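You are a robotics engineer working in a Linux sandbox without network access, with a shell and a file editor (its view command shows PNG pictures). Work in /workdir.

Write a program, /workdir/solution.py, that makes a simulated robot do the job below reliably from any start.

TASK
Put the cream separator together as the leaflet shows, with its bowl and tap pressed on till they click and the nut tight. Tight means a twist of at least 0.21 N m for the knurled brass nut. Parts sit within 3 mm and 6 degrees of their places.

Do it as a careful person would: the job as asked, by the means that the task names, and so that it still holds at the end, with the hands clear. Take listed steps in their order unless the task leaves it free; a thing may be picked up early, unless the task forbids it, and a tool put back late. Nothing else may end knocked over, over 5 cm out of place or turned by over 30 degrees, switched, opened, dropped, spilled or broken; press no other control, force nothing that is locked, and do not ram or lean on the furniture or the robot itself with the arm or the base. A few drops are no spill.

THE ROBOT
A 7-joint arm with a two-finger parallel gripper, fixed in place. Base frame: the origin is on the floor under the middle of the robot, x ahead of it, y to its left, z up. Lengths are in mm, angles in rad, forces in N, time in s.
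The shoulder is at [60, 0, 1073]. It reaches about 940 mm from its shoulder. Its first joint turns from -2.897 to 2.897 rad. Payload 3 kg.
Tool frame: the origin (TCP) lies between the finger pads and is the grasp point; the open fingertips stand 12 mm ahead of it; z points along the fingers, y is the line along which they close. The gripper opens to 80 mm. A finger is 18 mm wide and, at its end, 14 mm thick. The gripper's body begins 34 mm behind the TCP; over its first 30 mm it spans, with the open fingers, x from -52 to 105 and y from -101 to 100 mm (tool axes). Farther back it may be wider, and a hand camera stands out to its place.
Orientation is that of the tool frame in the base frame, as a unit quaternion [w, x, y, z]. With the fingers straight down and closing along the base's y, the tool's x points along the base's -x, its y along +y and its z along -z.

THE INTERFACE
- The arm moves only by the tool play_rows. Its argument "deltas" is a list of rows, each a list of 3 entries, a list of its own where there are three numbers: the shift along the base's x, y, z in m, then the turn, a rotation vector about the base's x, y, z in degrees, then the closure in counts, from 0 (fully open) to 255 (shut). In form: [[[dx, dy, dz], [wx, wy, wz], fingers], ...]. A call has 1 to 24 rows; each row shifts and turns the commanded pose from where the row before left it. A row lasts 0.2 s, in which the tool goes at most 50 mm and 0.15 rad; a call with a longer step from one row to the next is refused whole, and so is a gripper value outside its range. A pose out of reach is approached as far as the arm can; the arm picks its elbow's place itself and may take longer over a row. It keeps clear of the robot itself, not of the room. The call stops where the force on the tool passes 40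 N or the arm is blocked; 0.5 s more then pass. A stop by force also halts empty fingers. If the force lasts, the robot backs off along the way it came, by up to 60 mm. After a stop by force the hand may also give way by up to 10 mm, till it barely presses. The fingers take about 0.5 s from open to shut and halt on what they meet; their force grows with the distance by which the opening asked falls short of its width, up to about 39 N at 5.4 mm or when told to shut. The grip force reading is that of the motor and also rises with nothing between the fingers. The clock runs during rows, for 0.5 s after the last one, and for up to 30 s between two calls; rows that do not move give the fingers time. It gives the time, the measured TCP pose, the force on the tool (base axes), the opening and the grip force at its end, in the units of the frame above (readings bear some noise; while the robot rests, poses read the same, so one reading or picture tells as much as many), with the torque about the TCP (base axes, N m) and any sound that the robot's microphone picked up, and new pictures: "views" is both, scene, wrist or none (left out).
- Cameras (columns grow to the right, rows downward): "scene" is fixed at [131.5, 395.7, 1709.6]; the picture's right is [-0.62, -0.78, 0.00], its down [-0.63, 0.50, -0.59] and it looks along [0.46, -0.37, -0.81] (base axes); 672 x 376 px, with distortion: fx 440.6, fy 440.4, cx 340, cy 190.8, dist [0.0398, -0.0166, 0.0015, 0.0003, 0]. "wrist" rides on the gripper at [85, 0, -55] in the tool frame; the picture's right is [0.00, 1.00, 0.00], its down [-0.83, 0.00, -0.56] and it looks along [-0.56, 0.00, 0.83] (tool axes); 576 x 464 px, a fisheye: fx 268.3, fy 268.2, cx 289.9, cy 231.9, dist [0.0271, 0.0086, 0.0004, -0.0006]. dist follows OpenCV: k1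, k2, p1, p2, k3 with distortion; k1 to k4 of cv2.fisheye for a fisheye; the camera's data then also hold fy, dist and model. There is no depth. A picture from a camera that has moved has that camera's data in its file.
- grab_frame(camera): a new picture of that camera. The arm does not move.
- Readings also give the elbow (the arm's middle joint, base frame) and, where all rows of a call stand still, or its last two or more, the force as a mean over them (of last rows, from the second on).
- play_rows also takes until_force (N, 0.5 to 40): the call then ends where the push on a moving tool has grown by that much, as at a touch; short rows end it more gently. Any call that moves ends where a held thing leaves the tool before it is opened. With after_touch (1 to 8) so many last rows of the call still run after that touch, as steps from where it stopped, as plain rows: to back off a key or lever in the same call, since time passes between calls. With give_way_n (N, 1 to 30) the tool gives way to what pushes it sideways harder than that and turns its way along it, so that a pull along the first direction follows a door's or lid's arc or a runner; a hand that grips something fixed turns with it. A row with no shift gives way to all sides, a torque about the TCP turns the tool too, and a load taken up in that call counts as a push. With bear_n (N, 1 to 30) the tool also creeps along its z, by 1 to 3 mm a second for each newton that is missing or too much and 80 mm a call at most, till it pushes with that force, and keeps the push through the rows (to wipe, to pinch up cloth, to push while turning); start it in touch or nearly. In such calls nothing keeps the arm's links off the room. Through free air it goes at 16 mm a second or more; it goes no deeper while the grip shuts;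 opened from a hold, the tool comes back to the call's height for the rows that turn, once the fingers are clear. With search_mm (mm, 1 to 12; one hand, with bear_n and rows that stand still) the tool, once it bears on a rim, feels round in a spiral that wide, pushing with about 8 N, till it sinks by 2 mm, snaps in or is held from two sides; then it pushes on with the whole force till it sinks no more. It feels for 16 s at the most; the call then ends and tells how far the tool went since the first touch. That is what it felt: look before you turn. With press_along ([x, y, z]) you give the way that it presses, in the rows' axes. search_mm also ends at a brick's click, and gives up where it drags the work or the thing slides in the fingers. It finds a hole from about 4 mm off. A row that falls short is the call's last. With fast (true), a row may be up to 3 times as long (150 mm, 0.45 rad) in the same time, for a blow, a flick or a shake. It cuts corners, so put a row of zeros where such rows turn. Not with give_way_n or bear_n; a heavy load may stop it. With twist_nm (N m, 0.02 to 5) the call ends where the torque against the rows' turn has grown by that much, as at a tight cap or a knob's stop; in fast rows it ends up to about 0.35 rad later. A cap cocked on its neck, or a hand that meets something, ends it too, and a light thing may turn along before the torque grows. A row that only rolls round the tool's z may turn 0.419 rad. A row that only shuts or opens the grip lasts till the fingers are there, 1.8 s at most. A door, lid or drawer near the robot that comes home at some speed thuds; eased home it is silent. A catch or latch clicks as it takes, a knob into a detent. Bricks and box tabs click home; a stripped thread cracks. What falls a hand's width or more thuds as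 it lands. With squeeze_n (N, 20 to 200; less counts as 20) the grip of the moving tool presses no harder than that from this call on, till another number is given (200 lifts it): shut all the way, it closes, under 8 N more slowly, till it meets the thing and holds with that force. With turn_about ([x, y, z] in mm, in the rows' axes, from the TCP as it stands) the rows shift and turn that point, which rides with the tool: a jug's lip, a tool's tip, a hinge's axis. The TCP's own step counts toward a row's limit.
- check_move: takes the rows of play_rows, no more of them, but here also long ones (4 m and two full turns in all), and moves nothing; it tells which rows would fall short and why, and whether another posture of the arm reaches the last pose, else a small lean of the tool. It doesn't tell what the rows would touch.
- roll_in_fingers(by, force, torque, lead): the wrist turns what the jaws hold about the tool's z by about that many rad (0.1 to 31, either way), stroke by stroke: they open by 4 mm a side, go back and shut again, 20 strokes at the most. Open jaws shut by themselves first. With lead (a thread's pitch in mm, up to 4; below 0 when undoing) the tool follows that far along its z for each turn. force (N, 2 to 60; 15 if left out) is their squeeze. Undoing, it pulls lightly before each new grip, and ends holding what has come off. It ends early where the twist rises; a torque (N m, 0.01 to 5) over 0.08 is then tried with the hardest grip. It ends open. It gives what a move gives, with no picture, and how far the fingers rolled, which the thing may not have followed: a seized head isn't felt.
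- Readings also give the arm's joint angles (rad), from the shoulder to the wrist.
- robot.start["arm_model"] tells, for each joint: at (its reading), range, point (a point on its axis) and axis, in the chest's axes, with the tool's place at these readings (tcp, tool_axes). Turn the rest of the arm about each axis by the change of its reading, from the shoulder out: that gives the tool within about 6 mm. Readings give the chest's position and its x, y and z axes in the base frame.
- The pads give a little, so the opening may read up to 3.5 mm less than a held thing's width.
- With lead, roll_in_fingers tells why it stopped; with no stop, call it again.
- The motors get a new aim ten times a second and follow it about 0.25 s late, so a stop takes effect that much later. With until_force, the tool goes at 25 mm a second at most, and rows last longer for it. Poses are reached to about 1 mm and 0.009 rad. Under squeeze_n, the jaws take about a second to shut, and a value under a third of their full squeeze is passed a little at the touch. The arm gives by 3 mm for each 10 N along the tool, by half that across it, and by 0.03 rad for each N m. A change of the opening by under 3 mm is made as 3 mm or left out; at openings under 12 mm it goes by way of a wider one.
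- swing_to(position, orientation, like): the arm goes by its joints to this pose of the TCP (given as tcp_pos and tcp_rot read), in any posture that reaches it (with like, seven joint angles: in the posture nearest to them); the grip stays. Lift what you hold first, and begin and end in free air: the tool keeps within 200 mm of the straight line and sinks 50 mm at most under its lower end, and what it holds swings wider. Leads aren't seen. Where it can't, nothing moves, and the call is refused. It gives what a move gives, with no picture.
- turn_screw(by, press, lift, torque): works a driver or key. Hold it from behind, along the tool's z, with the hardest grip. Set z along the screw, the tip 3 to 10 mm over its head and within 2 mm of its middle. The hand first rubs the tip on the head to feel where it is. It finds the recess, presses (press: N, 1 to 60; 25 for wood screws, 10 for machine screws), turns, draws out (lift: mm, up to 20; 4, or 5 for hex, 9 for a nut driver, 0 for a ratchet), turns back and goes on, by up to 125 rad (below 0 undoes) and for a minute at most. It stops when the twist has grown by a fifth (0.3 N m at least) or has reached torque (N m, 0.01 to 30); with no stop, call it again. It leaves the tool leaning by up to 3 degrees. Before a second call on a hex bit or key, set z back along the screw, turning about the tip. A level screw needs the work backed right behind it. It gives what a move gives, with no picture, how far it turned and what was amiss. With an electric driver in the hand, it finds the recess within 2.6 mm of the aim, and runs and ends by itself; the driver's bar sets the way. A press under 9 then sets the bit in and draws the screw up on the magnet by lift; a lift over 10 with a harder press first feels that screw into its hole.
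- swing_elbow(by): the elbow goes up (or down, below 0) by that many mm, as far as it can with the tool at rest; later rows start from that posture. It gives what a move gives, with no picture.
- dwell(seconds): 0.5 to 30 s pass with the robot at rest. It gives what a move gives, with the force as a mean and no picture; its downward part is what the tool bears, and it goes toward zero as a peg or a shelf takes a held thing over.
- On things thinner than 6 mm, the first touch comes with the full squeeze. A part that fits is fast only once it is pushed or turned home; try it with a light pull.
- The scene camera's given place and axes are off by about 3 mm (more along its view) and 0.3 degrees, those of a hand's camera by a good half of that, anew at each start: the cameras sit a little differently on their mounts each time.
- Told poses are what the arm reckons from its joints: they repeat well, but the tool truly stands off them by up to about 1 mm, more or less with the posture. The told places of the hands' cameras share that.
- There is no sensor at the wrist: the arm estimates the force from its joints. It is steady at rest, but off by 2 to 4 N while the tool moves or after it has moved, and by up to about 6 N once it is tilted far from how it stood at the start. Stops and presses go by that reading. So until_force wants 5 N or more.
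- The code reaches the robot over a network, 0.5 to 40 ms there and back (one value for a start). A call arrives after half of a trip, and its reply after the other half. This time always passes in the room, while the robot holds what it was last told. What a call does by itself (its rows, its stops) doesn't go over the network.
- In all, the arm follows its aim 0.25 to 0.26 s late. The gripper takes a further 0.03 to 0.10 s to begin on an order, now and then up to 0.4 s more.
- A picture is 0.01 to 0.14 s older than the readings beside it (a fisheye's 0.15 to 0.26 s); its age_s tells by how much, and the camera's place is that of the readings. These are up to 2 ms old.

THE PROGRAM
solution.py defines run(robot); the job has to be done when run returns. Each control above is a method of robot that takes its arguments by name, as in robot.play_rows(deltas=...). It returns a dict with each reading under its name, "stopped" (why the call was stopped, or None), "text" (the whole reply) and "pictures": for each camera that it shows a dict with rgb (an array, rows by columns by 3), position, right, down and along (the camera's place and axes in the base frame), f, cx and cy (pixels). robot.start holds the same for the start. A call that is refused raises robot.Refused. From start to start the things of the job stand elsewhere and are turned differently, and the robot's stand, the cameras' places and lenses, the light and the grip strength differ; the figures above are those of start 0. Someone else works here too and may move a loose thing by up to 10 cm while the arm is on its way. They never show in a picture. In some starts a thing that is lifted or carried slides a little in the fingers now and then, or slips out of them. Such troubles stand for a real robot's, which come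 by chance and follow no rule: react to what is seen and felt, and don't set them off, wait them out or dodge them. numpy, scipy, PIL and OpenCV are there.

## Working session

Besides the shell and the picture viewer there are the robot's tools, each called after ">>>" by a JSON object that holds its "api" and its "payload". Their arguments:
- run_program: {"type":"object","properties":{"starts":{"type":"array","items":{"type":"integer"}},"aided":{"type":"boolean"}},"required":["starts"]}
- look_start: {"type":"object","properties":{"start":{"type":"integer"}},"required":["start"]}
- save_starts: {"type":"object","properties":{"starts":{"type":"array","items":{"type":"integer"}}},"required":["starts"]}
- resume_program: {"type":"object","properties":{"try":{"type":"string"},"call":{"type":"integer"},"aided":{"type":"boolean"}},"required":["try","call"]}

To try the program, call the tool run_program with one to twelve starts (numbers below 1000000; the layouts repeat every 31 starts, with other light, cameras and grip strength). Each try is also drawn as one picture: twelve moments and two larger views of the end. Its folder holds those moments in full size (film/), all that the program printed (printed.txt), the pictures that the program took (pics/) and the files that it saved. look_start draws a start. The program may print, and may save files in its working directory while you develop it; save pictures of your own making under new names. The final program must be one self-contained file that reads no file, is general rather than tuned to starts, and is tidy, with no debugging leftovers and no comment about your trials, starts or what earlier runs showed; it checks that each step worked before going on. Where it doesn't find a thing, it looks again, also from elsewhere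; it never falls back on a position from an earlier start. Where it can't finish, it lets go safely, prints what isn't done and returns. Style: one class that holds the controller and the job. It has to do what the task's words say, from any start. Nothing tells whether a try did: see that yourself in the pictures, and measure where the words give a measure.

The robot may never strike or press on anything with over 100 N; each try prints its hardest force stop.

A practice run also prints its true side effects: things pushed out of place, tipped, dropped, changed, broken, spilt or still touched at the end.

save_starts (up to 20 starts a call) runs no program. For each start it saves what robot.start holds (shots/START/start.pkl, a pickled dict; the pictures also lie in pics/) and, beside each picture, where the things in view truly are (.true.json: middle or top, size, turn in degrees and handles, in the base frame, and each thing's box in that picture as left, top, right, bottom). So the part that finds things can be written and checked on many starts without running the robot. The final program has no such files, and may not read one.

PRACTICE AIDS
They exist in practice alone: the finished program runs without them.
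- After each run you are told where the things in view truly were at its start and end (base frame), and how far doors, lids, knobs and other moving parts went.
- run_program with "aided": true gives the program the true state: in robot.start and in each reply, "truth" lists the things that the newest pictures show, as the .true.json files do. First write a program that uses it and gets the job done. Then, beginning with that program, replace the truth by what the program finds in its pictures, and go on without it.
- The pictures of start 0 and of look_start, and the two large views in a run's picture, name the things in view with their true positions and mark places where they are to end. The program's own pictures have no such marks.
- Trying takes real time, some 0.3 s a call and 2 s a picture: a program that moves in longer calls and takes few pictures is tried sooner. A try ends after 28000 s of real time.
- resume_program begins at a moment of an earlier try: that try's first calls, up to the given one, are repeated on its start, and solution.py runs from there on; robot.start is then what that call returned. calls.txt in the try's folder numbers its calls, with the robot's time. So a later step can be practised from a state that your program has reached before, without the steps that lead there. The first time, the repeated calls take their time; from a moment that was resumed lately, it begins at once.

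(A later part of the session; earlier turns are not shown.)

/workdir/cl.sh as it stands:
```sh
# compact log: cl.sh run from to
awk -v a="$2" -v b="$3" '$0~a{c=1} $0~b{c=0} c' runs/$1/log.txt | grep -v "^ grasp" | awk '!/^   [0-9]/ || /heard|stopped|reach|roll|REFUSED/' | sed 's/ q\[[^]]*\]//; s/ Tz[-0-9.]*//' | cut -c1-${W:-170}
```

>>> {"api": "run_program", "payload": {"starts": [1025,1026,1027,1028,1030,1033,1035,1036,1037,1038]}}

```text
start 1025: the program ran to its end; ended at 668 s after 323 calls; force stops 0; side effects: none; picture: runs/029_start1025/film.png
truly, at the start (base frame, mm): white cone disc middle [165.0, 458.0, 779.0], turned -55.0 degrees; white cone disc middle [218.0, 383.0, 779.0], turned -55.0 degrees; white cone disc middle [272.0, 308.0, 779.0], turned -55.0 degrees; white cone disc middle [240.0, 511.0, 779.0], turned -55.0 degrees; white cone disc middle [293.0, 436.0, 779.0], turned -55.0 degrees; red top disc middle [347.0, 361.0, 784.0], turned -55.0 degrees; separator bowl hood middle [564.0, 456.0, 769.0], turned 120.0 degrees; blue skim milk spout middle [551.0, 78.0, 753.0], turned 135.0 degrees; yellow cream spout middle [650.0, -65.0, 753.0], turned -135.0 degrees; white float chamber middle [405.0, 190.0, 763.0], turned 109.0 degrees; orange float middle [705.0, 321.0, 751.0], turned 117.0 degrees; separator milk tank middle [822.0, 35.0, 785.0], turned 130.0 degrees; separator bowl base middle [494.0, 615.0, 777.0], turned -154.0 degrees; knurled brass nut middle [446.0, 347.0, 746.0], turned 153.0 degrees; black milk tap middle [285.0, 634.0, 794.0], turned -72.0 degrees; cream separator crank middle [631.0, 348.0, 777.0], turned to 0.0 degrees (shut 0.0, open 360.0)
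truly, at the end (base frame, mm): blue skim milk spout middle [523.0, 274.0, 875.0], turned -100.0 degrees; yellow cream spout middle [558.0, 233.0, 895.0], turned 11.0 degrees; white float chamber middle [551.0, 269.0, 925.0], turned 89.0 degrees; separator milk tank middle [551.0, 269.0, 987.0], turned 148.0 degrees; black milk tap middle [551.0, 269.0, 1006.0], turned -123.0 degrees; cream separator crank middle [631.0, 348.0, 777.0], turned to 0.0 degrees (shut 0.0, open 360.0)
truly, parts that move: cream separator crank turns from 0 (shut) to 360 (open) degrees: 0 at the start, 0 to 0 on the way, 0 at the end
The separator is together.

start 1026: the program ran to its end; ended at 673 s after 324 calls; force stops 0; side effects: none; picture: runs/029_start1026/film.png
truly, at the start (base frame, mm): white cone disc middle [191.0, 429.0, 779.0], turned -32.0 degrees; white cone disc middle [270.0, 380.0, 779.0], turned -32.0 degrees; white cone disc middle [348.0, 332.0, 779.0], turned -32.0 degrees; white cone disc middle [240.0, 507.0, 779.0], turned -32.0 degrees; white cone disc middle [318.0, 458.0, 779.0], turned -32.0 degrees; red top disc middle [396.0, 410.0, 784.0], turned -32.0 degrees; separator bowl hood middle [425.0, 541.0, 769.0], turned -41.0 degrees; blue skim milk spout middle [560.0, 42.0, 753.0], turned 137.0 degrees; yellow cream spout middle [695.0, -90.0, 753.0], turned -137.0 degrees; white float chamber middle [421.0, 155.0, 763.0], turned 115.0 degrees; orange float middle [741.0, 149.0, 751.0], turned 163.0 degrees; separator milk tank middle [845.0, 11.0, 785.0], turned -45.0 degrees; separator bowl base middle [627.0, 406.0, 777.0], turned -36.0 degrees; knurled brass nut middle [247.0, 682.0, 746.0], turned -139.0 degrees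; black milk tap middle [438.0, 651.0, 794.0], turned -29.0 degrees; disc holder middle [294.0, 419.0, 768.0], turned -32.0 degrees
truly, at the end (base frame, mm): blue skim milk spout middle [523.0, 274.0, 875.0], turned -101.0 degrees; yellow cream spout middle [558.0, 232.0, 895.0], turned 10.0 degrees; white float chamber middle [553.0, 268.0, 925.0], turned 108.0 degrees; separator milk tank middle [551.0, 269.0, 987.0], turned -25.0 degrees; black milk tap middle [551.0, 269.0, 1006.0], turned -49.0 degrees; cream separator crank middle [631.0, 348.0, 777.0], turned to 0.0 degrees (shut 0.0, open 360.0)
truly, parts that move: cream separator crank turns from 0 (shut) to 360 (open) degrees: 0 at the start, 0 to 0 on the way, 0 at the end
The separator is together.

start 1027: the program ran to its end; ended at 672 s after 320 calls; force stops 0; side effects: none; picture: runs/029_start1027/film.png
truly, at the start (base frame, mm): white cone disc middle [188.0, 433.0, 779.0], turned -44.0 degrees; white cone disc middle [254.0, 369.0, 779.0], turned -44.0 degrees; white cone disc middle [320.0, 305.0, 779.0], turned -44.0 degrees; white cone disc middle [252.0, 499.0, 779.0], turned -44.0 degrees; white cone disc middle [318.0, 435.0, 779.0], turned -44.0 degrees; red top disc middle [384.0, 371.0, 784.0], turned -44.0 degrees; separator bowl hood middle [545.0, 483.0, 769.0], turned 94.0 degrees; blue skim milk spout middle [604.0, 59.0, 753.0], turned 131.0 degrees; yellow cream spout middle [756.0, -110.0, 753.0], turned 93.0 degrees; white float chamber middle [441.0, 239.0, 763.0], turned -150.0 degrees; orange float middle [764.0, 124.0, 751.0], turned 38.0 degrees; separator milk tank middle [939.0, 44.0, 785.0], turned -129.0 degrees; separator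 bowl base middle [512.0, 643.0, 777.0], turned -40.0 degrees; knurled brass nut middle [373.0, 536.0, 746.0], turned 90.0 degrees; black milk tap middle [459.0, 540.0, 794.0], turned -44.0 degrees; disc holder middle [286.0, 402.0, 768.0], turned -44.0 degrees
truly, at the end (base frame, mm): blue skim milk spout middle [593.0, 274.0, 875.0], turned -100.0 degrees; yellow cream spout middle [629.0, 232.0, 895.0], turned 10.0 degrees; white float chamber middle [622.0, 269.0, 925.0], turned -100.0 degrees; separator milk tank middle [621.0, 269.0, 987.0], turned -159.0 degrees; black milk tap middle [621.0, 269.0, 1006.0], turned -74.0 degrees; cream separator crank middle [702.0, 348.0, 777.0], turned to 0.0 degrees (shut 0.0, open 360.0); cream separator leaflet middle [804.0, 520.0, 873.0], turned -44.0 degrees
truly, parts that move: cream separator crank turns from 0 (shut) to 360 (open) degrees: 0 at the start, 0 to 0 on the way, 0 at the end
The separator is together.

start 1028: the program ran to its end; ended at 710 s after 337 calls; force stops 0; side effects: none; picture: runs/029_start1028/film.png
truly, at the start (base frame, mm): white cone disc middle [53.0, 587.0, 779.0], turned -31.0 degrees; white cone disc middle [133.0, 540.0, 779.0], turned -31.0 degrees; white cone disc middle [212.0, 493.0, 779.0], turned -31.0 degrees; white cone disc middle [100.0, 666.0, 779.0], turned -31.0 degrees; white cone disc middle [179.0, 619.0, 779.0], turned -31.0 degrees; red top disc middle [259.0, 572.0, 784.0], turned -31.0 degrees; separator bowl hood middle [621.0, 454.0, 769.0], turned 135.0 degrees; blue skim milk spout middle [422.0, 193.0, 753.0], turned 8.0 degrees; yellow cream spout middle [666.0, 32.0, 753.0], turned -149.0 degrees; white float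 chamber middle [253.0, 337.0, 763.0], turned 118.0 degrees; orange float middle [610.0, 327.0, 751.0], turned -120.0 degrees; separator milk tank middle [774.0, 214.0, 785.0], turned -51.0 degrees; separator bowl base middle [165.0, 829.0, 777.0], turned -70.0 degrees; knurled brass nut middle [508.0, 552.0, 746.0], turned 148.0 degrees; black milk tap middle [337.0, 665.0, 794.0], turned -13.0 degrees; disc holder middle [156.0, 580.0, 768.0], turned -31.0 degrees
truly, at the end (base frame, mm): blue skim milk spout middle [451.0, 416.0, 875.0], turned -100.0 degrees; yellow cream spout middle [487.0, 374.0, 895.0], turned 11.0 degrees; white float chamber middle [481.0, 410.0, 925.0], turned 8.0 degrees; separator milk tank middle [480.0, 410.0, 987.0], turned -22.0 degrees; black milk tap middle [480.0, 410.0, 1006.0], turned -33.0 degrees; cream separator crank middle [560.0, 490.0, 777.0], turned to 0.0 degrees (shut 0.0, open 360.0); cream separator leaflet middle [648.0, 664.0, 873.0], turned -50.0 degrees
truly, parts that move: cream separator crank turns from 0 (shut) to 360 (open) degrees: 0 at the start, 0 to 0 on the way, 0 at the end
Trying again, as the yellow spout slipped out of the fingers.
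The separator is together.

start 1030: the program ran to its end; ended at 725 s after 354 calls; force stops 0; side effects: none; picture: runs/029_start1030/film.png
truly, at the start (base frame, mm): white cone disc middle [148.0, 591.0, 779.0], turned -42.0 degrees; white cone disc middle [217.0, 530.0, 779.0], turned -42.0 degrees; white cone disc middle [285.0, 469.0, 779.0], turned -42.0 degrees; white cone disc middle [209.0, 660.0, 779.0], turned -42.0 degrees; white cone disc middle [278.0, 598.0, 779.0], turned -42.0 degrees; red top disc middle [346.0, 537.0, 784.0], turned -42.0 degrees; separator bowl hood middle [528.0, 581.0, 769.0], turned 74.0 degrees; blue skim milk spout middle [566.0, 242.0, 753.0], turned 129.0 degrees; yellow cream spout middle [752.0, 58.0, 753.0], turned -125.0 degrees; white float chamber middle [401.0, 402.0, 763.0], turned 60.0 degrees; orange float middle [713.0, 405.0, 751.0], turned 71.0 degrees; separator milk tank middle [837.0, 242.0, 785.0], turned -44.0 degrees; separator bowl base middle [540.0, 755.0, 777.0], turned 56.0 degrees; knurled brass nut middle [390.0, 657.0, 746.0], turned 29.0 degrees; black milk tap middle [432.0, 707.0, 794.0], turned -31.0 degrees; disc holder middle [247.0, 564.0, 768.0], turned -42.0 degrees
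truly, at the end (base frame, mm): blue skim milk spout middle [557.0, 451.0, 875.0], turned -99.0 degrees; yellow cream spout middle [595.0, 409.0, 895.0], turned 12.0 degrees; white float chamber middle [587.0, 446.0, 925.0], turned 55.0 degrees; separator milk tank middle [587.0, 445.0, 987.0], turned -45.0 degrees; black milk tap middle [587.0, 445.0, 1006.0], turned -61.0 degrees; cream separator crank middle [666.0, 525.0, 777.0], turned to 0.0 degrees (shut 0.0, open 360.0)
truly, parts that move: cream separator crank turns from 0 (shut) to 360 (open) degrees: 0 at the start, 0 to 0 on the way, 0 at the end
The separator is together.

start 1033: the program ran to its end; ended at 682 s after 341 calls; force stops 0; side effects: none; picture: runs/029_start1033/film.png
truly, at the start (base frame, mm): white cone disc middle [248.0, 458.0, 779.0], turned -64.0 degrees; white cone disc middle [289.0, 375.0, 779.0], turned -64.0 degrees; white cone disc middle [329.0, 292.0, 779.0], turned -64.0 degrees; white cone disc middle [331.0, 498.0, 779.0], turned -64.0 degrees; white cone disc middle [371.0, 416.0, 779.0], turned -64.0 degrees; red top disc middle [412.0, 333.0, 784.0], turned -64.0 degrees; separator bowl hood middle [759.0, 332.0, 769.0], turned -110.0 degrees; blue skim milk spout middle [645.0, 80.0, 753.0], turned 108.0 degrees; yellow cream spout middle [782.0, -91.0, 753.0], turned -137.0 degrees; white float chamber middle [461.0, 181.0, 763.0], turned -121.0 degrees; orange float middle [793.0, 222.0, 751.0], turned -146.0 degrees; separator milk tank middle [936.0, 42.0, 785.0], turned -54.0 degrees; separator bowl base middle [552.0, 498.0, 777.0], turned -7.0 degrees; knurled brass nut middle [433.0, 687.0, 746.0], turned 40.0 degrees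; black milk tap middle [384.0, 597.0, 794.0], turned -46.0 degrees; disc holder middle [330.0, 395.0, 768.0], turned -64.0 degrees
truly, at the end (base frame, mm): blue skim milk spout middle [591.0, 273.0, 875.0], turned -98.0 degrees; yellow cream spout middle [629.0, 233.0, 895.0], turned 11.0 degrees; white float chamber middle [622.0, 268.0, 925.0], turned -162.0 degrees; separator milk tank middle [621.0, 267.0, 987.0], turned -64.0 degrees; black milk tap middle [621.0, 267.0, 1006.0], turned -85.0 degrees; cream separator crank middle [702.0, 348.0, 777.0], turned to 0.0 degrees (shut 0.0, open 360.0)
truly, parts that move: cream separator crank turns from 0 (shut) to 360 (open) degrees: 0 at the start, 0 to 0 on the way, 0 at the end
Trying again, as the blue spout slipped out of the fingers.
The separator is together.

start 1035: the program ran to its end; ended at 832 s after 397 calls; force stops 0; side effects: none; picture: runs/029_start1035/film.png
truly, at the start (base frame, mm): white cone disc middle [5.0, 619.0, 779.0], turned -50.0 degrees; white cone disc middle [64.0, 548.0, 779.0], turned -50.0 degrees; white cone disc middle [122.0, 478.0, 779.0], turned -50.0 degrees; white cone disc middle [76.0, 678.0, 779.0], turned -50.0 degrees; white cone disc middle [135.0, 607.0, 779.0], turned -50.0 degrees; red top disc middle [193.0, 536.0, 784.0], turned -50.0 degrees; separator bowl hood middle [253.0, 655.0, 769.0], turned -148.0 degrees; blue skim milk spout middle [447.0, 301.0, 753.0], turned 111.0 degrees; yellow cream spout middle [554.0, 87.0, 753.0], turned -144.0 degrees; white float chamber middle [275.0, 415.0, 763.0], turned 130.0 degrees; orange float middle [562.0, 453.0, 751.0], turned 34.0 degrees; separator milk tank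 middle [715.0, 218.0, 785.0], turned -124.0 degrees; separator bowl base middle [343.0, 740.0, 777.0], turned 48.0 degrees; knurled brass nut middle [-81.0, 664.0, 746.0], turned -46.0 degrees; black milk tap middle [177.0, 820.0, 794.0], turned -42.0 degrees; disc holder middle [99.0, 578.0, 768.0], turned -50.0 degrees
truly, at the end (base frame, mm): blue skim milk spout middle [380.0, 486.0, 875.0], turned -99.0 degrees; yellow cream spout middle [417.0, 445.0, 895.0], turned 10.0 degrees; white float chamber middle [410.0, 480.0, 925.0], turned 150.0 degrees; separator milk tank middle [410.0, 480.0, 987.0], turned -65.0 degrees; black milk tap middle [410.0, 480.0, 1006.0], turned -62.0 degrees; cream separator crank middle [489.0, 560.0, 777.0], turned to 0.0 degrees (shut 0.0, open 360.0)
truly, parts that move: cream separator crank turns from 0 (shut) to 360 (open) degrees: 0 at the start, 0 to 0 on the way, 0 at the end
Trying again, as the base slipped out of the fingers.
Trying again, as the yellow spout slipped out of the fingers.
Trying again, as the tank slipped out of the fingers.
Trying again, as the tank slipped out of the fingers.
The separator is together.

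start 1036: the program ran to its end; ended at 783 s after 373 calls; force stops 0; side effects: none; picture: runs/029_start1036/film.png
truly, at the start (base frame, mm): white cone disc middle [241.0, 554.0, 779.0], turned -39.0 degrees; white cone disc middle [313.0, 496.0, 779.0], turned -39.0 degrees; white cone disc middle [385.0, 439.0, 779.0], turned -39.0 degrees; white cone disc middle [299.0, 625.0, 779.0], turned -39.0 degrees; white cone disc middle [371.0, 568.0, 779.0], turned -39.0 degrees; red top disc middle [443.0, 511.0, 784.0], turned -39.0 degrees; separator bowl hood middle [575.0, 560.0, 769.0], turned 3.0 degrees; blue skim milk spout middle [655.0, 230.0, 753.0], turned 133.0 degrees; yellow cream spout middle [760.0, 44.0, 753.0], turned 22.0 degrees; white float chamber middle [438.0, 282.0, 763.0], turned 164.0 degrees; orange float middle [760.0, 470.0, 751.0], turned 67.0 degrees; separator milk tank middle [918.0, 199.0, 785.0], turned -54.0 degrees; separator bowl base middle [224.0, 710.0, 777.0], turned 19.0 degrees; knurled brass nut middle [491.0, 668.0, 746.0], turned 69.0 degrees; black milk tap middle [452.0, 770.0, 794.0], turned -12.0 degrees
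truly, at the end (base frame, mm): blue skim milk spout middle [593.0, 415.0, 875.0], turned -99.0 degrees; yellow cream spout middle [629.0, 373.0, 895.0], turned 8.0 degrees; white float chamber middle [622.0, 410.0, 925.0], turned -166.0 degrees; separator milk tank middle [621.0, 410.0, 987.0], turned -83.0 degrees; black milk tap middle [621.0, 410.0, 1006.0], turned -22.0 degrees; cream separator crank middle [702.0, 489.0, 777.0], turned to 0.0 degrees (shut 0.0, open 360.0)
truly, parts that move: cream separator crank turns from 0 (shut) to 360 (open) degrees: 0 at the start, 0 to 0 on the way, 0 at the end
Trying again, as the blue spout isn't where it was.
The separator is together.

start 1037: the program ran to its end; ended at 726 s after 334 calls; force stops 0; side effects: none; picture: runs/029_start1037/film.png
truly, at the start (base frame, mm): white cone disc middle [268.0, 579.0, 779.0], turned -87.0 degrees; white cone disc middle [273.0, 487.0, 779.0], turned -87.0 degrees; white cone disc middle [278.0, 396.0, 779.0], turned -87.0 degrees; white cone disc middle [360.0, 585.0, 779.0], turned -87.0 degrees; white cone disc middle [365.0, 493.0, 779.0], turned -87.0 degrees; red top disc middle [370.0, 401.0, 784.0], turned -87.0 degrees; separator bowl hood middle [645.0, 251.0, 769.0], turned 160.0 degrees; blue skim milk spout middle [336.0, 49.0, 753.0], turned 92.0 degrees; yellow cream spout middle [296.0, -148.0, 753.0], turned 176.0 degrees; white float chamber middle [283.0, 275.0, 763.0], turned -87.0 degrees; orange float middle [592.0, 107.0, 751.0], turned -147.0 degrees; separator milk tank middle [516.0, -169.0, 785.0], turned -111.0 degrees; separator bowl base middle [595.0, 402.0, 777.0], turned -1.0 degrees; knurled brass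 nut middle [641.0, 480.0, 746.0], turned -111.0 degrees; black milk tap middle [581.0, 592.0, 794.0], turned -123.0 degrees; cream separator crank middle [592.0, 200.0, 777.0], turned to 0.0 degrees (shut 0.0, open 360.0)
truly, at the end (base frame, mm): blue skim milk spout middle [463.0, 224.0, 875.0], turned -144.0 degrees; yellow cream spout middle [459.0, 169.0, 895.0], turned -34.0 degrees; white float chamber middle [480.0, 200.0, 925.0], turned 113.0 degrees; separator milk tank middle [479.0, 199.0, 987.0], turned -41.0 degrees; black milk tap middle [479.0, 199.0, 1006.0], turned -153.0 degrees; cream separator crank middle [592.0, 200.0, 777.0], turned to 0.0 degrees (shut 0.0, open 360.0)
truly, parts that move: cream separator crank turns from 0 (shut) to 360 (open) degrees: 0 at the start, 0 to 0 on the way, 0 at the end
The separator is together.

start 1038: the program ran to its end; ended at 730 s after 357 calls; force stops 0; side effects: none; picture: runs/029_start1038/film.png
truly, at the start (base frame, mm): white cone disc middle [378.0, 602.0, 779.0], turned -119.0 degrees; white cone disc middle [333.0, 521.0, 779.0], turned -119.0 degrees; white cone disc middle [289.0, 441.0, 779.0], turned -119.0 degrees; white cone disc middle [458.0, 557.0, 779.0], turned -119.0 degrees; white cone disc middle [414.0, 477.0, 779.0], turned -119.0 degrees; red top disc middle [370.0, 396.0, 784.0], turned -119.0 degrees; separator bowl hood middle [637.0, 95.0, 769.0], turned -19.0 degrees; blue skim milk spout middle [327.0, 31.0, 753.0], turned 159.0 degrees; yellow cream spout middle [323.0, -214.0, 753.0], turned -178.0 degrees; white float chamber middle [340.0, 252.0, 763.0], turned -94.0 degrees; orange float middle [504.0, 54.0, 751.0],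 turned -25.0 degrees; separator milk tank middle [543.0, -126.0, 785.0], turned -100.0 degrees; separator bowl base middle [611.0, 325.0, 777.0], turned 160.0 degrees; knurled brass nut middle [444.0, 295.0, 746.0], turned 124.0 degrees; black milk tap middle [585.0, 641.0, 794.0], turned -69.0 degrees; cream separator crank middle [592.0, 200.0, 777.0], turned to 0.0 degrees (shut 0.0, open 360.0)
truly, at the end (base frame, mm): blue skim milk spout middle [463.0, 224.0, 875.0], turned -145.0 degrees; yellow cream spout middle [459.0, 170.0, 895.0], turned -35.0 degrees; white float chamber middle [479.0, 200.0, 925.0], turned -72.0 degrees; separator milk tank middle [479.0, 199.0, 987.0], turned -50.0 degrees; black milk tap middle [479.0, 199.0, 1006.0], turned -89.0 degrees; cream separator crank middle [592.0, 200.0, 777.0], turned to 0.0 degrees (shut 0.0, open 360.0)
truly, parts that move: cream separator crank turns from 0 (shut) to 360 (open) degrees: 0 at the start, 0 to 0 on the way, 0 at the end
Trying again, as the fingers didn't get hold of the nut.
The separator is together.
```

```bash
cd /workdir && for r in $(ls -d runs/029*); do s=$(grep -E " roll_ " $r/log.txt | sed -E 's/.*fingers rolled: (-?[0-9.]+); strokes: ([0-9]+)(.*)/\1\3/' | sed 's/; stopped: the twist at the wrist rose to the torque asked for/ STOP/; s/10.001/10/' | tr '\n' ' '); echo "$(basename $r) $s snaps $(grep -c 'heard: snap' $r/log.txt) other: $(grep -o 'heard: [a-z ,]*' $r/log.txt | grep -v snap | sort | uniq -c | tr '\n' ' ')"; done; W=200 bash cl.sh 029_start1035 'install tank' 'install tap' | head -60; W=200 bash cl.sh 029_start1038 'install nut' 'tighten' | head -40
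```

```text
029_start1025 10 10 10 7.784 STOP  snaps 2 other: 
029_start1026 10 10 10 8.273 STOP  snaps 2 other: 
029_start1027 10 10 10 8.151 STOP  snaps 2 other: 
029_start1028 10 10 10 8.255 STOP  snaps 2 other: 
029_start1030 10 10 10 7.802 STOP  snaps 2 other: 
029_start1033 10 10 10 7.784 STOP  snaps 2 other: 
029_start1035 10 10 10 7.784 STOP  snaps 2 other:       3 heard: thud 
029_start1036 10 10 10 7.522 STOP  snaps 2 other: 
029_start1037 10 10 10 7.714 STOP  snaps 2 other: 
029_start1038 10 10 10 7.61 STOP  snaps 2 other: 
install tank
pick tank
 fit ['tank'] held n322 0.83 at [714.5 218.6 740. ] d [-0.3  0.3  0. ] rot [0. 0. 0.] tilt 0.0
take tank
 fit ['tank'] held n326 0.06 at [715.2 218.7 807.6] d [1.4 0.4 3.1] rot [ 0.7  1.4 -1.7] tilt 1.2
 fit ['tank'] held n326 0.14 at [723.  223.3 815.3] d [10.1  2.8 10.8] rot [ 2.3 -3.  -3.4] tilt 3.8
 fit ['tank'] held n326 0.16 at [729.5 223.6 814.8] d [ 6.4 -1.4 -0.4] rot [-0.  1. -4.] tilt 2.9
 fit ['tank'] held n326 0.17 at [739.  225.4 811.3] d [ 9.6 -0.7  4.5] rot [ 1.  -0.1 -5. ] tilt 3.6
 fit ['tank'] held n326 0.16 at [739.4 224.9 811.7] d [ 0.3 -0.6  0.4] rot [ 0.7  0.5 -0.9] tilt 3.7
!! pick: LookupError('the tank slipped out of the fingers')
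find_parts 
pick tank
 fit ['tank'] held n339 0.85 at [709.6 190.7 740. ] d [-0.9  0.2  0. ] rot [0. 0. 0.] tilt 0.0
take tank
 fit ['tank'] held n343 0.67 at [710.6 190.1 803.1] d [ 1.1 -0.6 -0.9] rot [-0.7  0.2 -0.7] tilt 1.3
 fit ['tank'] held n343 0.67 at [710.6 190.1 803.2] d [ 1.1 -0.6 -0.9] rot [-0.7  0.2 -0.7] tilt 1.3
seat tank
   345 756.6 swing [663.0, 214.6, 1070.7] F[-1.5, 1.9, 0.1] w0.0 g22 heard: thud; stopped: the held thing left the tool; the commanded pose is now the measured one
!! seat: LookupError('the tank slipped out of the fingers')
mend tank
find_parts 
pick tank
 fit ['tank'] held n357 0.86 at [665.9 272.4 740. ] d [-0.2  0.1  0. ] rot [0. 0. 0.] tilt 0.0
take tank
 fit ['tank'] held n361 0.72 at [659.6 268.9 803.9] d [-6.8  1.4 -1. ] rot [ 0.6  0.2 -3.5] tilt 0.7
 fit ['tank'] held n361 0.72 at [659.6 268.9 804. ] d [-6.8  1.5 -0.9] rot [ 0.6  0.2 -3.6] tilt 0.7
seat tank
lower tank
 fit ['tank'] held n366 0.70 at [409.1 480.8 960. ] d [-0.1  0.2 -0.1] rot [ 0.1  0.  -0. ] tilt 0.4
 fit ['tank'] held n366 0.70 at [409.1 480.7 959.8] d [-0.2  0.2 -0.2] rot [-0.1 -0.2 -0.3] tilt 0.1
   368 794.1 play_6 [317.4, 490.3, 1014.1] F[-0.8, 0.1, -1.3] w2.9 g32 stopped in row 6: touch
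release tank
 fit ['tank']  n371 0.83 at [409.8 480.4 942.3] d [-0.1 -0.5  0.3] rot [-0.2 -0.  -0. ] tilt 0.2
install nut
pick nut
 fit ['nut'] held n183 0.91 at [444.3 295.7 740. ] d [-0.2  0.6  0. ] rot [0. 0. 0.] tilt 0.0
take nut
   184 303.1 play_10 [444.7, 296.5, 759.8] F[-0.4, 0.9, 0.5] w41.8 g0 stopped in row 10: touch
release nut
!! take: LookupError("the fingers didn't get hold of the nut")
!! pick: LookupError("the fingers didn't get hold of the nut")
find_parts 
pick nut
 fit ['nut'] held n201 0.89 at [443.8 295.7 740. ] d [0.1 0.7 0. ] rot [0. 0. 0.] tilt 0.0
take nut
 fit ['nut'] held n205 0.81 at [444.1 295.3 785.3] d [ 0.2 -0.4 -0.1] rot [ 0.   0.3 -0. ] tilt 0.4
 fit ['nut'] held n205 0.81 at [444.1 295.  785.1] d [ 0.5 -0.4 -0.3] rot [-0.   0.5  0. ] tilt 0.5
set_aside nut
 fit ['nut'] held n210 0.86 at [560.4 419.7 779.9] d [ 0.3 -0.2 -0.3] rot [-0. -0. -0.] tilt 0.0
 fit ['nut'] held n210 0.86 at [560.  420.1 779.8] d [ 0.8 -0.3 -0.5] rot [-0.1 -0.1  0. ] tilt 0.2
   211 355.9 play_12 [561.7, 419.7, 757.1] F[0.0, 0.8, 0.8] w25.2 g40 stopped in row 12: touch
   212 357.0 play_2 [561.6, 419.7, 757.1] F[-0.4, 1.1, 0.6] w25.2 g40 stopped in row 2: touch
release nut
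pick nut
 fit ['nut'] held n217 0.88 at [561.  420.2 740. ] d [0.7 0.3 0. ] rot [0. 0. 0.] tilt 0.0
take nut
 fit ['nut'] held n221 0.73 at [560.1 420.5 785.1] d [ 0.3  0.2 -0.1] rot [0.1 0.3 0. ] tilt 0.3
 fit ['nut'] held n221 0.74 at [559.9 420.6 784.9] d [ 0.5  0.3 -0.3] rot [0.2 0.4 0. ] tilt 0.5
seat nut
lower nut
 fit ['nut'] held n226 0.63 at [480.2 199.3 926.1] d [0.1 0.1 0.1] rot [ 0.   0.2 -0. ] tilt 0.3
 fit ['nut'] held n226 0.63 at [480.2 199.3 926.1] d [0.1 0.1 0.1] rot [ 0.1  0.4 -0. ] tilt 0.5
 fit ['nut'] held n226 0.63 at [480.2 199.2 926.1] d [-0.1  0.   0. ] rot [0.  0.1 0. ] tilt 0.5
 fit ['nut'] held n226 0.64 at [480.  199.4 925.9] d [ 0.3 -0.   7.8] rot [ 0.  -0.1  0. ] tilt 0.4
 fit ['nut'] held n226 0.63 at [480.1 199.3 926.1] d [-0.2  0.   0.1] rot [0.  0.1 0. ] tilt 0.5
   228 378.9 play_4 [480.5, 199.6, 930.1] F[-0.5, -0.6, -1.2] w26.8 g40 stopped in row 4: touch
```

View /workdir/runs/029_start1035/film.png

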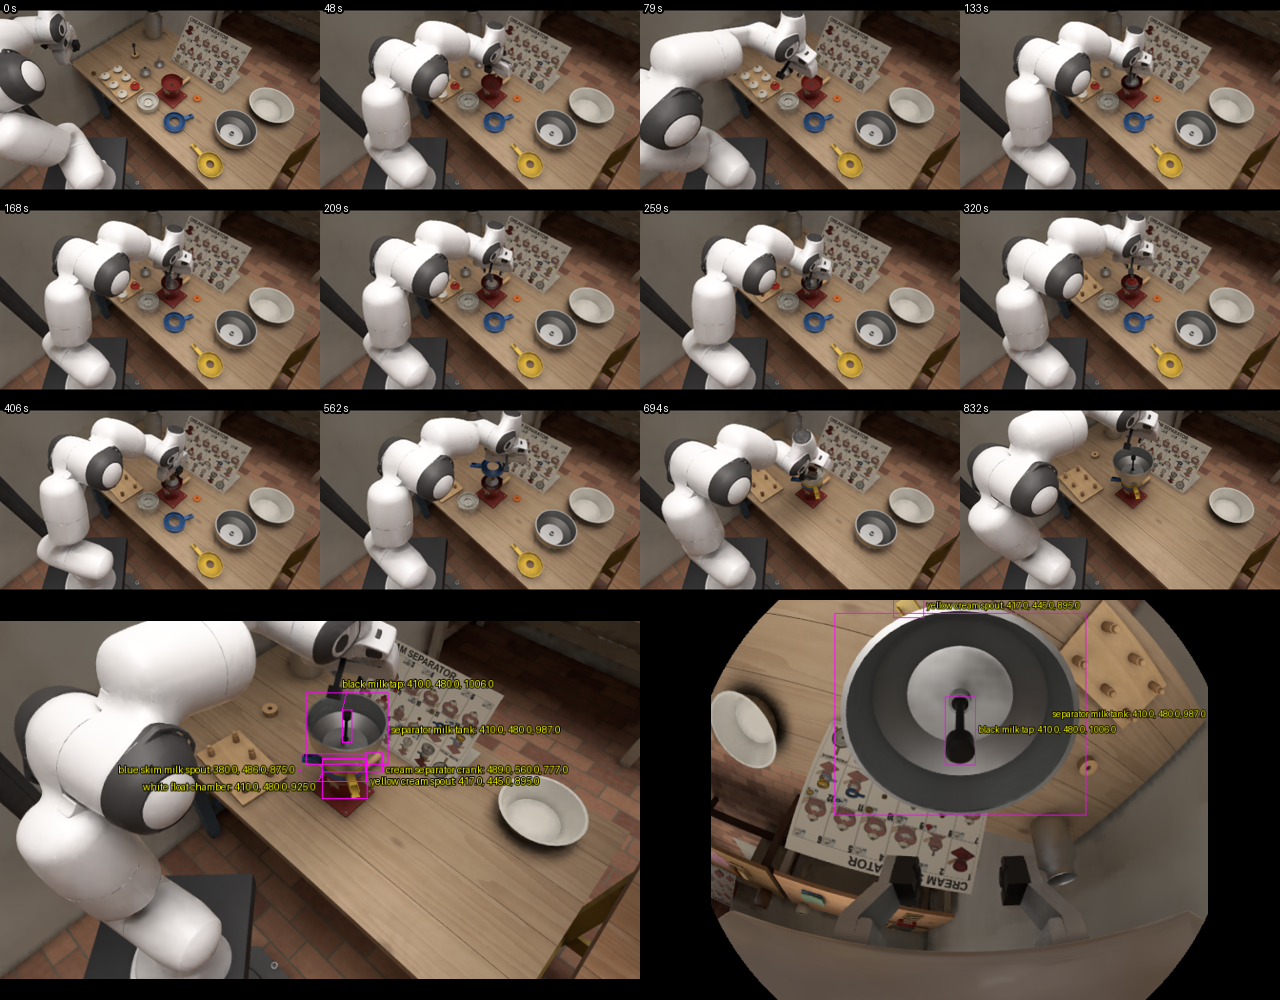

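>>> {"api": "run_program", "payload": {"starts": [1040,1041,1042,1044,1045,1046,1047,1048,1049,1051,1052]}}

```text
start 1040: the program ran to its end; ended at 798 s after 393 calls; force stops 0; side effects: none; picture: runs/030_start1040/film.png
truly, at the start (base frame, mm): white cone disc middle [506.0, 203.0, 779.0], turned -99.0 degrees; white cone disc middle [492.0, 112.0, 779.0], turned -99.0 degrees; white cone disc middle [478.0, 21.0, 779.0], turned -99.0 degrees; white cone disc middle [597.0, 189.0, 779.0], turned -99.0 degrees; white cone disc middle [583.0, 98.0, 779.0], turned -99.0 degrees; red top disc middle [569.0, 7.0, 784.0], turned -99.0 degrees; separator bowl hood middle [833.0, -148.0, 769.0], turned 107.0 degrees; blue skim milk spout middle [509.0, -339.0, 753.0], turned 125.0 degrees; yellow cream spout middle [510.0, -554.0, 753.0], turned -177.0 degrees; white float chamber middle [525.0, -129.0, 763.0], turned 160.0 degrees; orange float middle [825.0, -356.0, 751.0], turned -52.0 degrees; separator milk tank middle [696.0, -558.0, 785.0], turned -94.0 degrees; separator bowl base middle [723.0, -44.0, 777.0], turned 2.0 degrees; knurled brass nut middle [838.0, 75.0, 746.0], turned -1.0 degrees; black milk tap middle [803.0, 156.0, 794.0], turned -117.0 degrees; disc holder middle [537.0, 105.0, 768.0], turned -99.0 degrees
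truly, at the end (base frame, mm): blue skim milk spout middle [663.0, -176.0, 875.0], turned -144.0 degrees; yellow cream spout middle [660.0, -230.0, 895.0], turned -34.0 degrees; white float chamber middle [680.0, -200.0, 925.0], turned 140.0 degrees; separator milk tank middle [679.0, -200.0, 987.0], turned -83.0 degrees; black milk tap middle [679.0, -200.0, 1006.0], turned -153.0 degrees; cream separator crank middle [792.0, -200.0, 777.0], turned to 0.0 degrees (shut 0.0, open 360.0)
truly, parts that move: cream separator crank turns from 0 (shut) to 360 (open) degrees: 0 at the start, 0 to 0 on the way, 0 at the end
Trying again, as the nut slipped out of the fingers.
Trying again, as the tap slipped out of the fingers.
The separator is together.

start 1041: the program ran to its end; ended at 682 s after 330 calls; force stops 0; side effects: none; picture: runs/030_start1041/film.png
truly, at the start (base frame, mm): white cone disc middle [302.0, 614.0, 779.0], turned -80.0 degrees; white cone disc middle [319.0, 524.0, 779.0], turned -80.0 degrees; white cone disc middle [336.0, 433.0, 779.0], turned -80.0 degrees; white cone disc middle [393.0, 631.0, 779.0], turned -80.0 degrees; white cone disc middle [410.0, 541.0, 779.0], turned -80.0 degrees; red top disc middle [426.0, 450.0, 784.0], turned -80.0 degrees; separator bowl hood middle [642.0, 248.0, 769.0], turned 2.0 degrees; blue skim milk spout middle [407.0, 38.0, 753.0], turned 91.0 degrees; yellow cream spout middle [309.0, -192.0, 753.0], turned -179.0 degrees; white float chamber middle [334.0, 229.0, 763.0], turned 94.0 degrees; orange float middle [574.0, 73.0, 751.0], turned -95.0 degrees; separator milk tank middle [533.0, -191.0, 785.0], turned -171.0 degrees; separator bowl base middle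 [598.0, 354.0, 777.0], turned -87.0 degrees; knurled brass nut middle [414.0, 328.0, 746.0], turned 128.0 degrees; black milk tap middle [544.0, 646.0, 794.0], turned -62.0 degrees; cream separator crank middle [592.0, 200.0, 777.0], turned to 0.1 degrees (shut 0.0, open 360.0)
truly, at the end (base frame, mm): blue skim milk spout middle [463.0, 224.0, 875.0], turned -146.0 degrees; yellow cream spout middle [460.0, 169.0, 895.0], turned -33.0 degrees; white float chamber middle [480.0, 199.0, 925.0], turned 123.0 degrees; separator milk tank middle [480.0, 199.0, 987.0], turned -110.0 degrees; black milk tap middle [480.0, 199.0, 1006.0], turned -82.0 degrees; cream separator crank middle [592.0, 200.0, 777.0], turned to 0.1 degrees (shut 0.0, open 360.0)
truly, parts that move: cream separator crank turns from 0 (shut) to 360 (open) degrees: 0.1 at the start, 0.1 to 0.1 on the way, 0.1 at the end
The separator is together.

start 1042: the program ran to its end; ended at 733 s after 353 calls; force stops 0; side effects: none; picture: runs/030_start1042/film.png
truly, at the start (base frame, mm): white cone disc middle [268.0, 686.0, 779.0], turned -86.0 degrees; white cone disc middle [274.0, 594.0, 779.0], turned -86.0 degrees; white cone disc middle [281.0, 502.0, 779.0], turned -86.0 degrees; white cone disc middle [360.0, 692.0, 779.0], turned -86.0 degrees; white cone disc middle [366.0, 600.0, 779.0], turned -86.0 degrees; red top disc middle [372.0, 509.0, 784.0], turned -86.0 degrees; separator bowl hood middle [592.0, 561.0, 769.0], turned 3.0 degrees; blue skim milk spout middle [342.0, 145.0, 753.0], turned 89.0 degrees; yellow cream spout middle [323.0, -42.0, 753.0], turned 177.0 degrees; white float chamber middle [321.0, 361.0, 763.0], turned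 68.0 degrees; orange float middle [481.0, 96.0, 751.0], turned 93.0 degrees; separator milk tank middle [509.0, -70.0, 785.0], turned -93.0 degrees; separator bowl base middle [622.0, 229.0, 777.0], turned -121.0 degrees; knurled brass nut middle [439.0, 781.0, 746.0], turned -20.0 degrees; black milk tap middle [557.0, 748.0, 794.0], turned -98.0 degrees
truly, at the end (base frame, mm): blue skim milk spout middle [463.0, 324.0, 875.0], turned -145.0 degrees; yellow cream spout middle [458.0, 270.0, 895.0], turned -35.0 degrees; white float chamber middle [480.0, 300.0, 925.0], turned 98.0 degrees; separator milk tank middle [479.0, 299.0, 987.0], turned -33.0 degrees; black milk tap middle [479.0, 299.0, 1006.0], turned 112.0 degrees; cream separator crank middle [592.0, 300.0, 777.0], turned to 0.0 degrees (shut 0.0, open 360.0)
truly, parts that move: cream separator crank turns from 0 (shut) to 360 (open) degrees: 0 at the start, 0 to 0 on the way, 0 at the end
The separator is together.

start 1044: the program ran to its end; ended at 696 s after 352 calls; force stops 0; side effects: none; picture: runs/030_start1044/film.png
truly, at the start (base frame, mm): white cone disc middle [134.0, 549.0, 779.0], turned -36.0 degrees; white cone disc middle [209.0, 495.0, 779.0], turned -36.0 degrees; white cone disc middle [284.0, 442.0, 779.0], turned -36.0 degrees; white cone disc middle [188.0, 623.0, 779.0], turned -36.0 degrees; white cone disc middle [262.0, 570.0, 779.0], turned -36.0 degrees; red top disc middle [337.0, 516.0, 784.0], turned -36.0 degrees; separator bowl hood middle [418.0, 599.0, 769.0], turned -63.0 degrees; blue skim milk spout middle [581.0, 219.0, 753.0], turned 136.0 degrees; yellow cream spout middle [765.0, 20.0, 753.0], turned 45.0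 degrees; white float chamber middle [404.0, 291.0, 763.0], turned -131.0 degrees; orange float middle [711.0, 303.0, 751.0], turned 148.0 degrees; separator milk tank middle [857.0, 194.0, 785.0], turned -48.0 degrees; separator bowl base middle [529.0, 642.0, 777.0], turned -133.0 degrees; knurled brass nut middle [505.0, 549.0, 746.0], turned 118.0 degrees; black milk tap middle [421.0, 828.0, 794.0], turned -46.0 degrees; disc holder middle [236.0, 533.0, 768.0], turned -36.0 degrees
truly, at the end (base frame, mm): blue skim milk spout middle [522.0, 416.0, 875.0], turned -99.0 degrees; yellow cream spout middle [558.0, 374.0, 895.0], turned 8.0 degrees; white float chamber middle [552.0, 410.0, 925.0], turned -80.0 degrees; separator milk tank middle [551.0, 411.0, 987.0], turned -27.0 degrees; black milk tap middle [551.0, 411.0, 1006.0], turned 174.0 degrees; cream separator crank middle [631.0, 490.0, 777.0], turned to 0.0 degrees (shut 0.0, open 360.0)
truly, parts that move: cream separator crank turns from 0 (shut) to 360 (open) degrees: 0 at the start, 0 to 0 on the way, 0 at the end
The separator is together.

start 1045: the program ran to its end; ended at 657 s after 320 calls; force stops 0; side effects: none; picture: runs/030_start1045/film.png
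truly, at the start (base frame, mm): white cone disc middle [37.0, 628.0, 779.0], turned -37.0 degrees; white cone disc middle [111.0, 573.0, 779.0], turned -37.0 degrees; white cone disc middle [185.0, 518.0, 779.0], turned -37.0 degrees; white cone disc middle [92.0, 701.0, 779.0], turned -37.0 degrees; white cone disc middle [166.0, 646.0, 779.0], turned -37.0 degrees; red top disc middle [240.0, 591.0, 784.0], turned -37.0 degrees; separator bowl hood middle [317.0, 711.0, 769.0], turned 131.0 degrees; blue skim milk spout middle [409.0, 302.0, 753.0], turned 129.0 degrees; yellow cream spout middle [532.0, 109.0, 753.0], turned -133.0 degrees; white float chamber middle [247.0, 395.0, 763.0], turned 145.0 degrees; orange float middle [594.0, 490.0, 751.0], turned -180.0 degrees; separator milk tank middle [724.0, 211.0, 785.0], turned -59.0 degrees; separator bowl base middle [467.0, 617.0, 777.0], turned -115.0 degrees; knurled brass nut middle [62.0, 494.0, 746.0], turned 58.0 degrees; black milk tap middle [185.0, 822.0, 794.0], turned -64.0 degrees
truly, at the end (base frame, mm): blue skim milk spout middle [381.0, 486.0, 875.0], turned -99.0 degrees; yellow cream spout middle [418.0, 445.0, 895.0], turned 12.0 degrees; white float chamber middle [410.0, 481.0, 925.0], turned 44.0 degrees; separator milk tank middle [410.0, 481.0, 987.0], turned -29.0 degrees; black milk tap middle [410.0, 481.0, 1006.0], turned -84.0 degrees; cream separator crank middle [489.0, 560.0, 777.0], turned to 0.0 degrees (shut 0.0, open 360.0)
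truly, parts that move: cream separator crank turns from 0 (shut) to 360 (open) degrees: 0 at the start, 0 to 0 on the way, 0 at the end
The separator is together.

start 1046: the program ran to its end; ended at 743 s after 363 calls; force stops 0; side effects: none; picture: runs/030_start1046/film.png
truly, at the start (base frame, mm): white cone disc middle [248.0, 572.0, 779.0], turned -50.0 degrees; white cone disc middle [306.0, 501.0, 779.0], turned -50.0 degrees; white cone disc middle [365.0, 431.0, 779.0], turned -50.0 degrees; white cone disc middle [318.0, 631.0, 779.0], turned -50.0 degrees; white cone disc middle [377.0, 560.0, 779.0], turned -50.0 degrees; red top disc middle [436.0, 490.0, 784.0], turned -50.0 degrees; separator bowl hood middle [623.0, 564.0, 769.0], turned 32.0 degrees; blue skim milk spout middle [636.0, 162.0, 753.0], turned 172.0 degrees; yellow cream spout middle [810.0, -47.0, 753.0], turned 109.0 degrees; white float chamber middle [465.0, 340.0, 763.0], turned -42.0 degrees; orange float middle [759.0, 452.0, 751.0], turned 136.0 degrees; separator milk tank middle [937.0, 184.0, 785.0], turned -131.0 degrees; separator bowl base middle [482.0, 674.0, 777.0], turned -121.0 degrees; knurled brass nut middle [538.0, 608.0, 746.0], turned -4.0 degrees; black milk tap middle [387.0, 743.0, 794.0], turned -47.0 degrees
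truly, at the end (base frame, mm): blue skim milk spout middle [593.0, 415.0, 875.0], turned -99.0 degrees; yellow cream spout middle [629.0, 374.0, 895.0], turned 11.0 degrees; white float chamber middle [622.0, 410.0, 925.0], turned -62.0 degrees; separator milk tank middle [621.0, 411.0, 987.0], turned -153.0 degrees; black milk tap middle [621.0, 411.0, 1006.0], turned -67.0 degrees; cream separator crank middle [701.0, 490.0, 777.0], turned to 0.0 degrees (shut 0.0, open 360.0)
truly, parts that move: cream separator crank turns from 0 (shut) to 360 (open) degrees: 0 at the start, 0 to 0 on the way, 0 at the end
Trying again, as the nut isn't where it was.
The separator is together.

start 1047: the program ran to its end; ended at 728 s after 337 calls; force stops 0; side effects: none; picture: runs/030_start1047/film.png
truly, at the start (base frame, mm): white cone disc middle [357.0, 506.0, 779.0], turned -88.0 degrees; white cone disc middle [360.0, 414.0, 779.0], turned -88.0 degrees; white cone disc middle [363.0, 322.0, 779.0], turned -88.0 degrees; white cone disc middle [449.0, 508.0, 779.0], turned -88.0 degrees; white cone disc middle [452.0, 416.0, 779.0], turned -88.0 degrees; red top disc middle [454.0, 324.0, 784.0], turned -88.0 degrees; separator bowl hood middle [609.0, 340.0, 769.0], turned -158.0 degrees; blue skim milk spout middle [383.0, 15.0, 753.0], turned 176.0 degrees; yellow cream spout middle [343.0, -276.0, 753.0], turned -156.0 degrees; white float chamber middle [359.0, 192.0, 763.0], turned -99.0 degrees; orange float middle [676.0, 127.0, 751.0], turned 161.0 degrees; separator milk tank middle [591.0, -134.0, 785.0], turned 176.0 degrees; separator bowl base middle [790.0, 471.0, 777.0], turned -88.0 degrees; knurled brass nut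 middle [691.0, 365.0, 746.0], turned 95.0 degrees; black milk tap middle [605.0, 520.0, 794.0], turned -78.0 degrees; disc holder middle [406.0, 415.0, 768.0], turned -88.0 degrees
truly, at the end (base frame, mm): blue skim milk spout middle [513.0, 173.0, 875.0], turned -145.0 degrees; yellow cream spout middle [509.0, 120.0, 895.0], turned -36.0 degrees; white float chamber middle [529.0, 150.0, 925.0], turned -69.0 degrees; separator milk tank middle [528.0, 150.0, 987.0], turned -144.0 degrees; black milk tap middle [528.0, 150.0, 1006.0], turned -109.0 degrees; cream separator crank middle [642.0, 150.0, 777.0], turned to 0.0 degrees (shut 0.0, open 360.0)
truly, parts that move: cream separator crank turns from 0 (shut) to 360 (open) degrees: 0 at the start, 0 to 0 on the way, 0 at the end
The separator is together.

start 1048: the program ran to its end; ended at 671 s after 340 calls; force stops 0; side effects: none; picture: runs/030_start1048/film.png
truly, at the start (base frame, mm): white cone disc middle [99.0, 485.0, 779.0], turned -44.0 degrees; white cone disc middle [165.0, 421.0, 779.0], turned -44.0 degrees; white cone disc middle [232.0, 357.0, 779.0], turned -44.0 degrees; white cone disc middle [163.0, 551.0, 779.0], turned -44.0 degrees; white cone disc middle [229.0, 487.0, 779.0], turned -44.0 degrees; red top disc middle [295.0, 423.0, 784.0], turned -44.0 degrees; separator bowl hood middle [394.0, 718.0, 769.0], turned -133.0 degrees; blue skim milk spout middle [530.0, 144.0, 753.0], turned -123.0 degrees; yellow cream spout middle [649.0, -45.0, 753.0], turned 41.0 degrees; white float chamber middle [409.0, 307.0, 763.0], turned -159.0 degrees; orange float middle [713.0, 256.0, 751.0], turned -40.0 degrees; separator milk tank middle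 [824.0, 69.0, 785.0], turned 35.0 degrees; separator bowl base middle [503.0, 578.0, 777.0], turned -3.0 degrees; knurled brass nut middle [357.0, 523.0, 746.0], turned 29.0 degrees; black milk tap middle [266.0, 586.0, 794.0], turned -37.0 degrees
truly, at the end (base frame, mm): blue skim milk spout middle [522.0, 345.0, 875.0], turned -99.0 degrees; yellow cream spout middle [558.0, 303.0, 895.0], turned 10.0 degrees; white float chamber middle [552.0, 339.0, 925.0], turned -89.0 degrees; separator milk tank middle [551.0, 339.0, 987.0], turned 65.0 degrees; black milk tap middle [551.0, 339.0, 1006.0], turned -67.0 degrees; cream separator crank middle [631.0, 419.0, 777.0], turned to 0.0 degrees (shut 0.0, open 360.0)
truly, parts that move: cream separator crank turns from 0 (shut) to 360 (open) degrees: 0 at the start, 0 to 0 on the way, 0 at the end
The separator is together.

start 1049: the program ran to its end; ended at 674 s after 342 calls; force stops 0; side effects: none; picture: runs/030_start1049/film.png
truly, at the start (base frame, mm): white cone disc middle [434.0, 500.0, 779.0], turned -79.0 degrees; white cone disc middle [452.0, 409.0, 779.0], turned -79.0 degrees; white cone disc middle [469.0, 319.0, 779.0], turned -79.0 degrees; white cone disc middle [524.0, 517.0, 779.0], turned -79.0 degrees; white cone disc middle [542.0, 427.0, 779.0], turned -79.0 degrees; red top disc middle [560.0, 337.0, 784.0], turned -79.0 degrees; separator bowl hood middle [723.0, 41.0, 769.0], turned 148.0 degrees; blue skim milk spout middle [426.0, -89.0, 753.0], turned -177.0 degrees; yellow cream spout middle [439.0, -314.0, 753.0], turned -178.0 degrees; white float chamber middle [429.0, 176.0, 763.0], turned -111.0 degrees; orange float middle [607.0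, -41.0, 751.0], turned 134.0 degrees; separator milk tank middle [649.0, -237.0, 785.0], turned 1.0 degrees; separator bowl base middle [681.0, 426.0, 777.0], turned 72.0 degrees; knurled brass nut middle [696.0, 265.0, 746.0], turned 54.0 degrees; black milk tap middle [709.0, 550.0, 794.0], turned -114.0 degrees; disc holder middle [497.0, 418.0, 768.0], turned -79.0 degrees
truly, at the end (base frame, mm): blue skim milk spout middle [564.0, 124.0, 875.0], turned -145.0 degrees; yellow cream spout middle [559.0, 71.0, 895.0], turned -35.0 degrees; white float chamber middle [580.0, 100.0, 925.0], turned -111.0 degrees; separator milk tank middle [579.0, 100.0, 987.0], turned 30.0 degrees; black milk tap middle [579.0, 100.0, 1006.0], turned -134.0 degrees; cream separator crank middle [692.0, 100.0, 777.0], turned to 0.0 degrees (shut 0.0, open 360.0)
truly, parts that move: cream separator crank turns from 0 (shut) to 360 (open) degrees: 0 at the start, 0 to 0 on the way, 0 at the end
The separator is together.

start 1051: the program ran to its end; ended at 819 s after 375 calls; force stops 0; side effects: none; picture: runs/030_start1051/film.png
truly, at the start (base frame, mm): white cone disc middle [444.0, 542.0, 779.0], turned -90.0 degrees; white cone disc middle [444.0, 450.0, 779.0], turned -90.0 degrees; white cone disc middle [444.0, 358.0, 779.0], turned -90.0 degrees; white cone disc middle [536.0, 542.0, 779.0], turned -90.0 degrees; white cone disc middle [536.0, 450.0, 779.0], turned -90.0 degrees; red top disc middle [536.0, 358.0, 784.0], turned -90.0 degrees; separator bowl hood middle [771.0, 340.0, 769.0], turned -111.0 degrees; blue skim milk spout middle [459.0, 31.0, 753.0], turned -175.0 degrees; yellow cream spout middle [458.0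, -229.0, 753.0], turned 174.0 degrees; white float chamber middle [460.0, 222.0, 763.0], turned 73.0 degrees; orange float middle [777.0, 112.0, 751.0], turned 169.0 degrees; separator milk tank middle [665.0, -178.0, 785.0], turned -108.0 degrees; separator bowl base middle [657.0, 369.0, 777.0], turned -179.0 degrees; knurled brass nut middle [542.0, 641.0, 746.0], turned -18.0 degrees; black milk tap middle [708.0, 483.0, 794.0], turned -90.0 degrees; disc holder middle [490.0, 450.0, 768.0], turned -90.0 degrees
truly, at the end (base frame, mm): blue skim milk spout middle [613.0, 174.0, 875.0], turned -145.0 degrees; yellow cream spout middle [609.0, 120.0, 895.0], turned -34.0 degrees; white float chamber middle [630.0, 150.0, 925.0], turned 63.0 degrees; separator milk tank middle [630.0, 150.0, 987.0], turned -78.0 degrees; black milk tap middle [630.0, 150.0, 1006.0], turned -101.0 degrees; cream separator crank middle [742.0, 150.0, 777.0], turned to 0.0 degrees (shut 0.0, open 360.0)
truly, parts that move: cream separator crank turns from 0 (shut) to 360 (open) degrees: 0 at the start, 0 to 0 on the way, 0 at the end
Trying again, as the base slipped out of the fingers.
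Trying again, as the yellow spout slipped out of the fingers.
The separator is together.

start 1052: the program ran to its end; ended at 769 s after 369 calls; force stops 0; side effects: none; picture: runs/030_start1052/film.png
truly, at the start (base frame, mm): white cone disc middle [1.0, 626.0, 779.0], turned -45.0 degrees; white cone disc middle [66.0, 561.0, 779.0], turned -45.0 degrees; white cone disc middle [132.0, 496.0, 779.0], turned -45.0 degrees; white cone disc middle [66.0, 692.0, 779.0], turned -45.0 degrees; white cone disc middle [132.0, 626.0, 779.0], turned -45.0 degrees; red top disc middle [197.0, 561.0, 784.0], turned -45.0 degrees; separator bowl hood middle [457.0, 608.0, 769.0], turned 105.0 degrees; blue skim milk spout middle [396.0, 304.0, 753.0], turned -59.0 degrees; yellow cream spout middle [523.0, 128.0, 753.0], turned -135.0 degrees; white float chamber middle [272.0, 437.0, 763.0], turned 177.0 degrees; orange float middle [554.0, 453.0, 751.0], turned -73.0 degrees; separator milk tank middle [758.0, 170.0, 785.0], turned -124.0 degrees; separator bowl base middle [322.0, 655.0, 777.0], turned 71.0 degrees; knurled brass nut middle [91.0, 443.0, 746.0], turned -133.0 degrees; black milk tap middle [210.0, 715.0, 794.0], turned -30.0 degrees; disc holder middle [99.0, 594.0, 768.0], turned -45.0 degrees
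truly, at the end (base frame, mm): blue skim milk spout middle [381.0, 487.0, 875.0], turned -100.0 degrees; yellow cream spout middle [417.0, 445.0, 895.0], turned 11.0 degrees; white float chamber middle [411.0, 481.0, 925.0], turned -142.0 degrees; separator milk tank middle [410.0, 481.0, 987.0], turned -74.0 degrees; black milk tap middle [410.0, 481.0, 1006.0], turned -60.0 degrees; cream separator crank middle [489.0, 560.0, 777.0], turned to 0.0 degrees (shut 0.0, open 360.0)
truly, parts that move: cream separator crank turns from 0 (shut) to 360 (open) degrees: 0 at the start, 0 to 0 on the way, 0 at the end
Trying again, as the base isn't where it was.
The separator is together.
```

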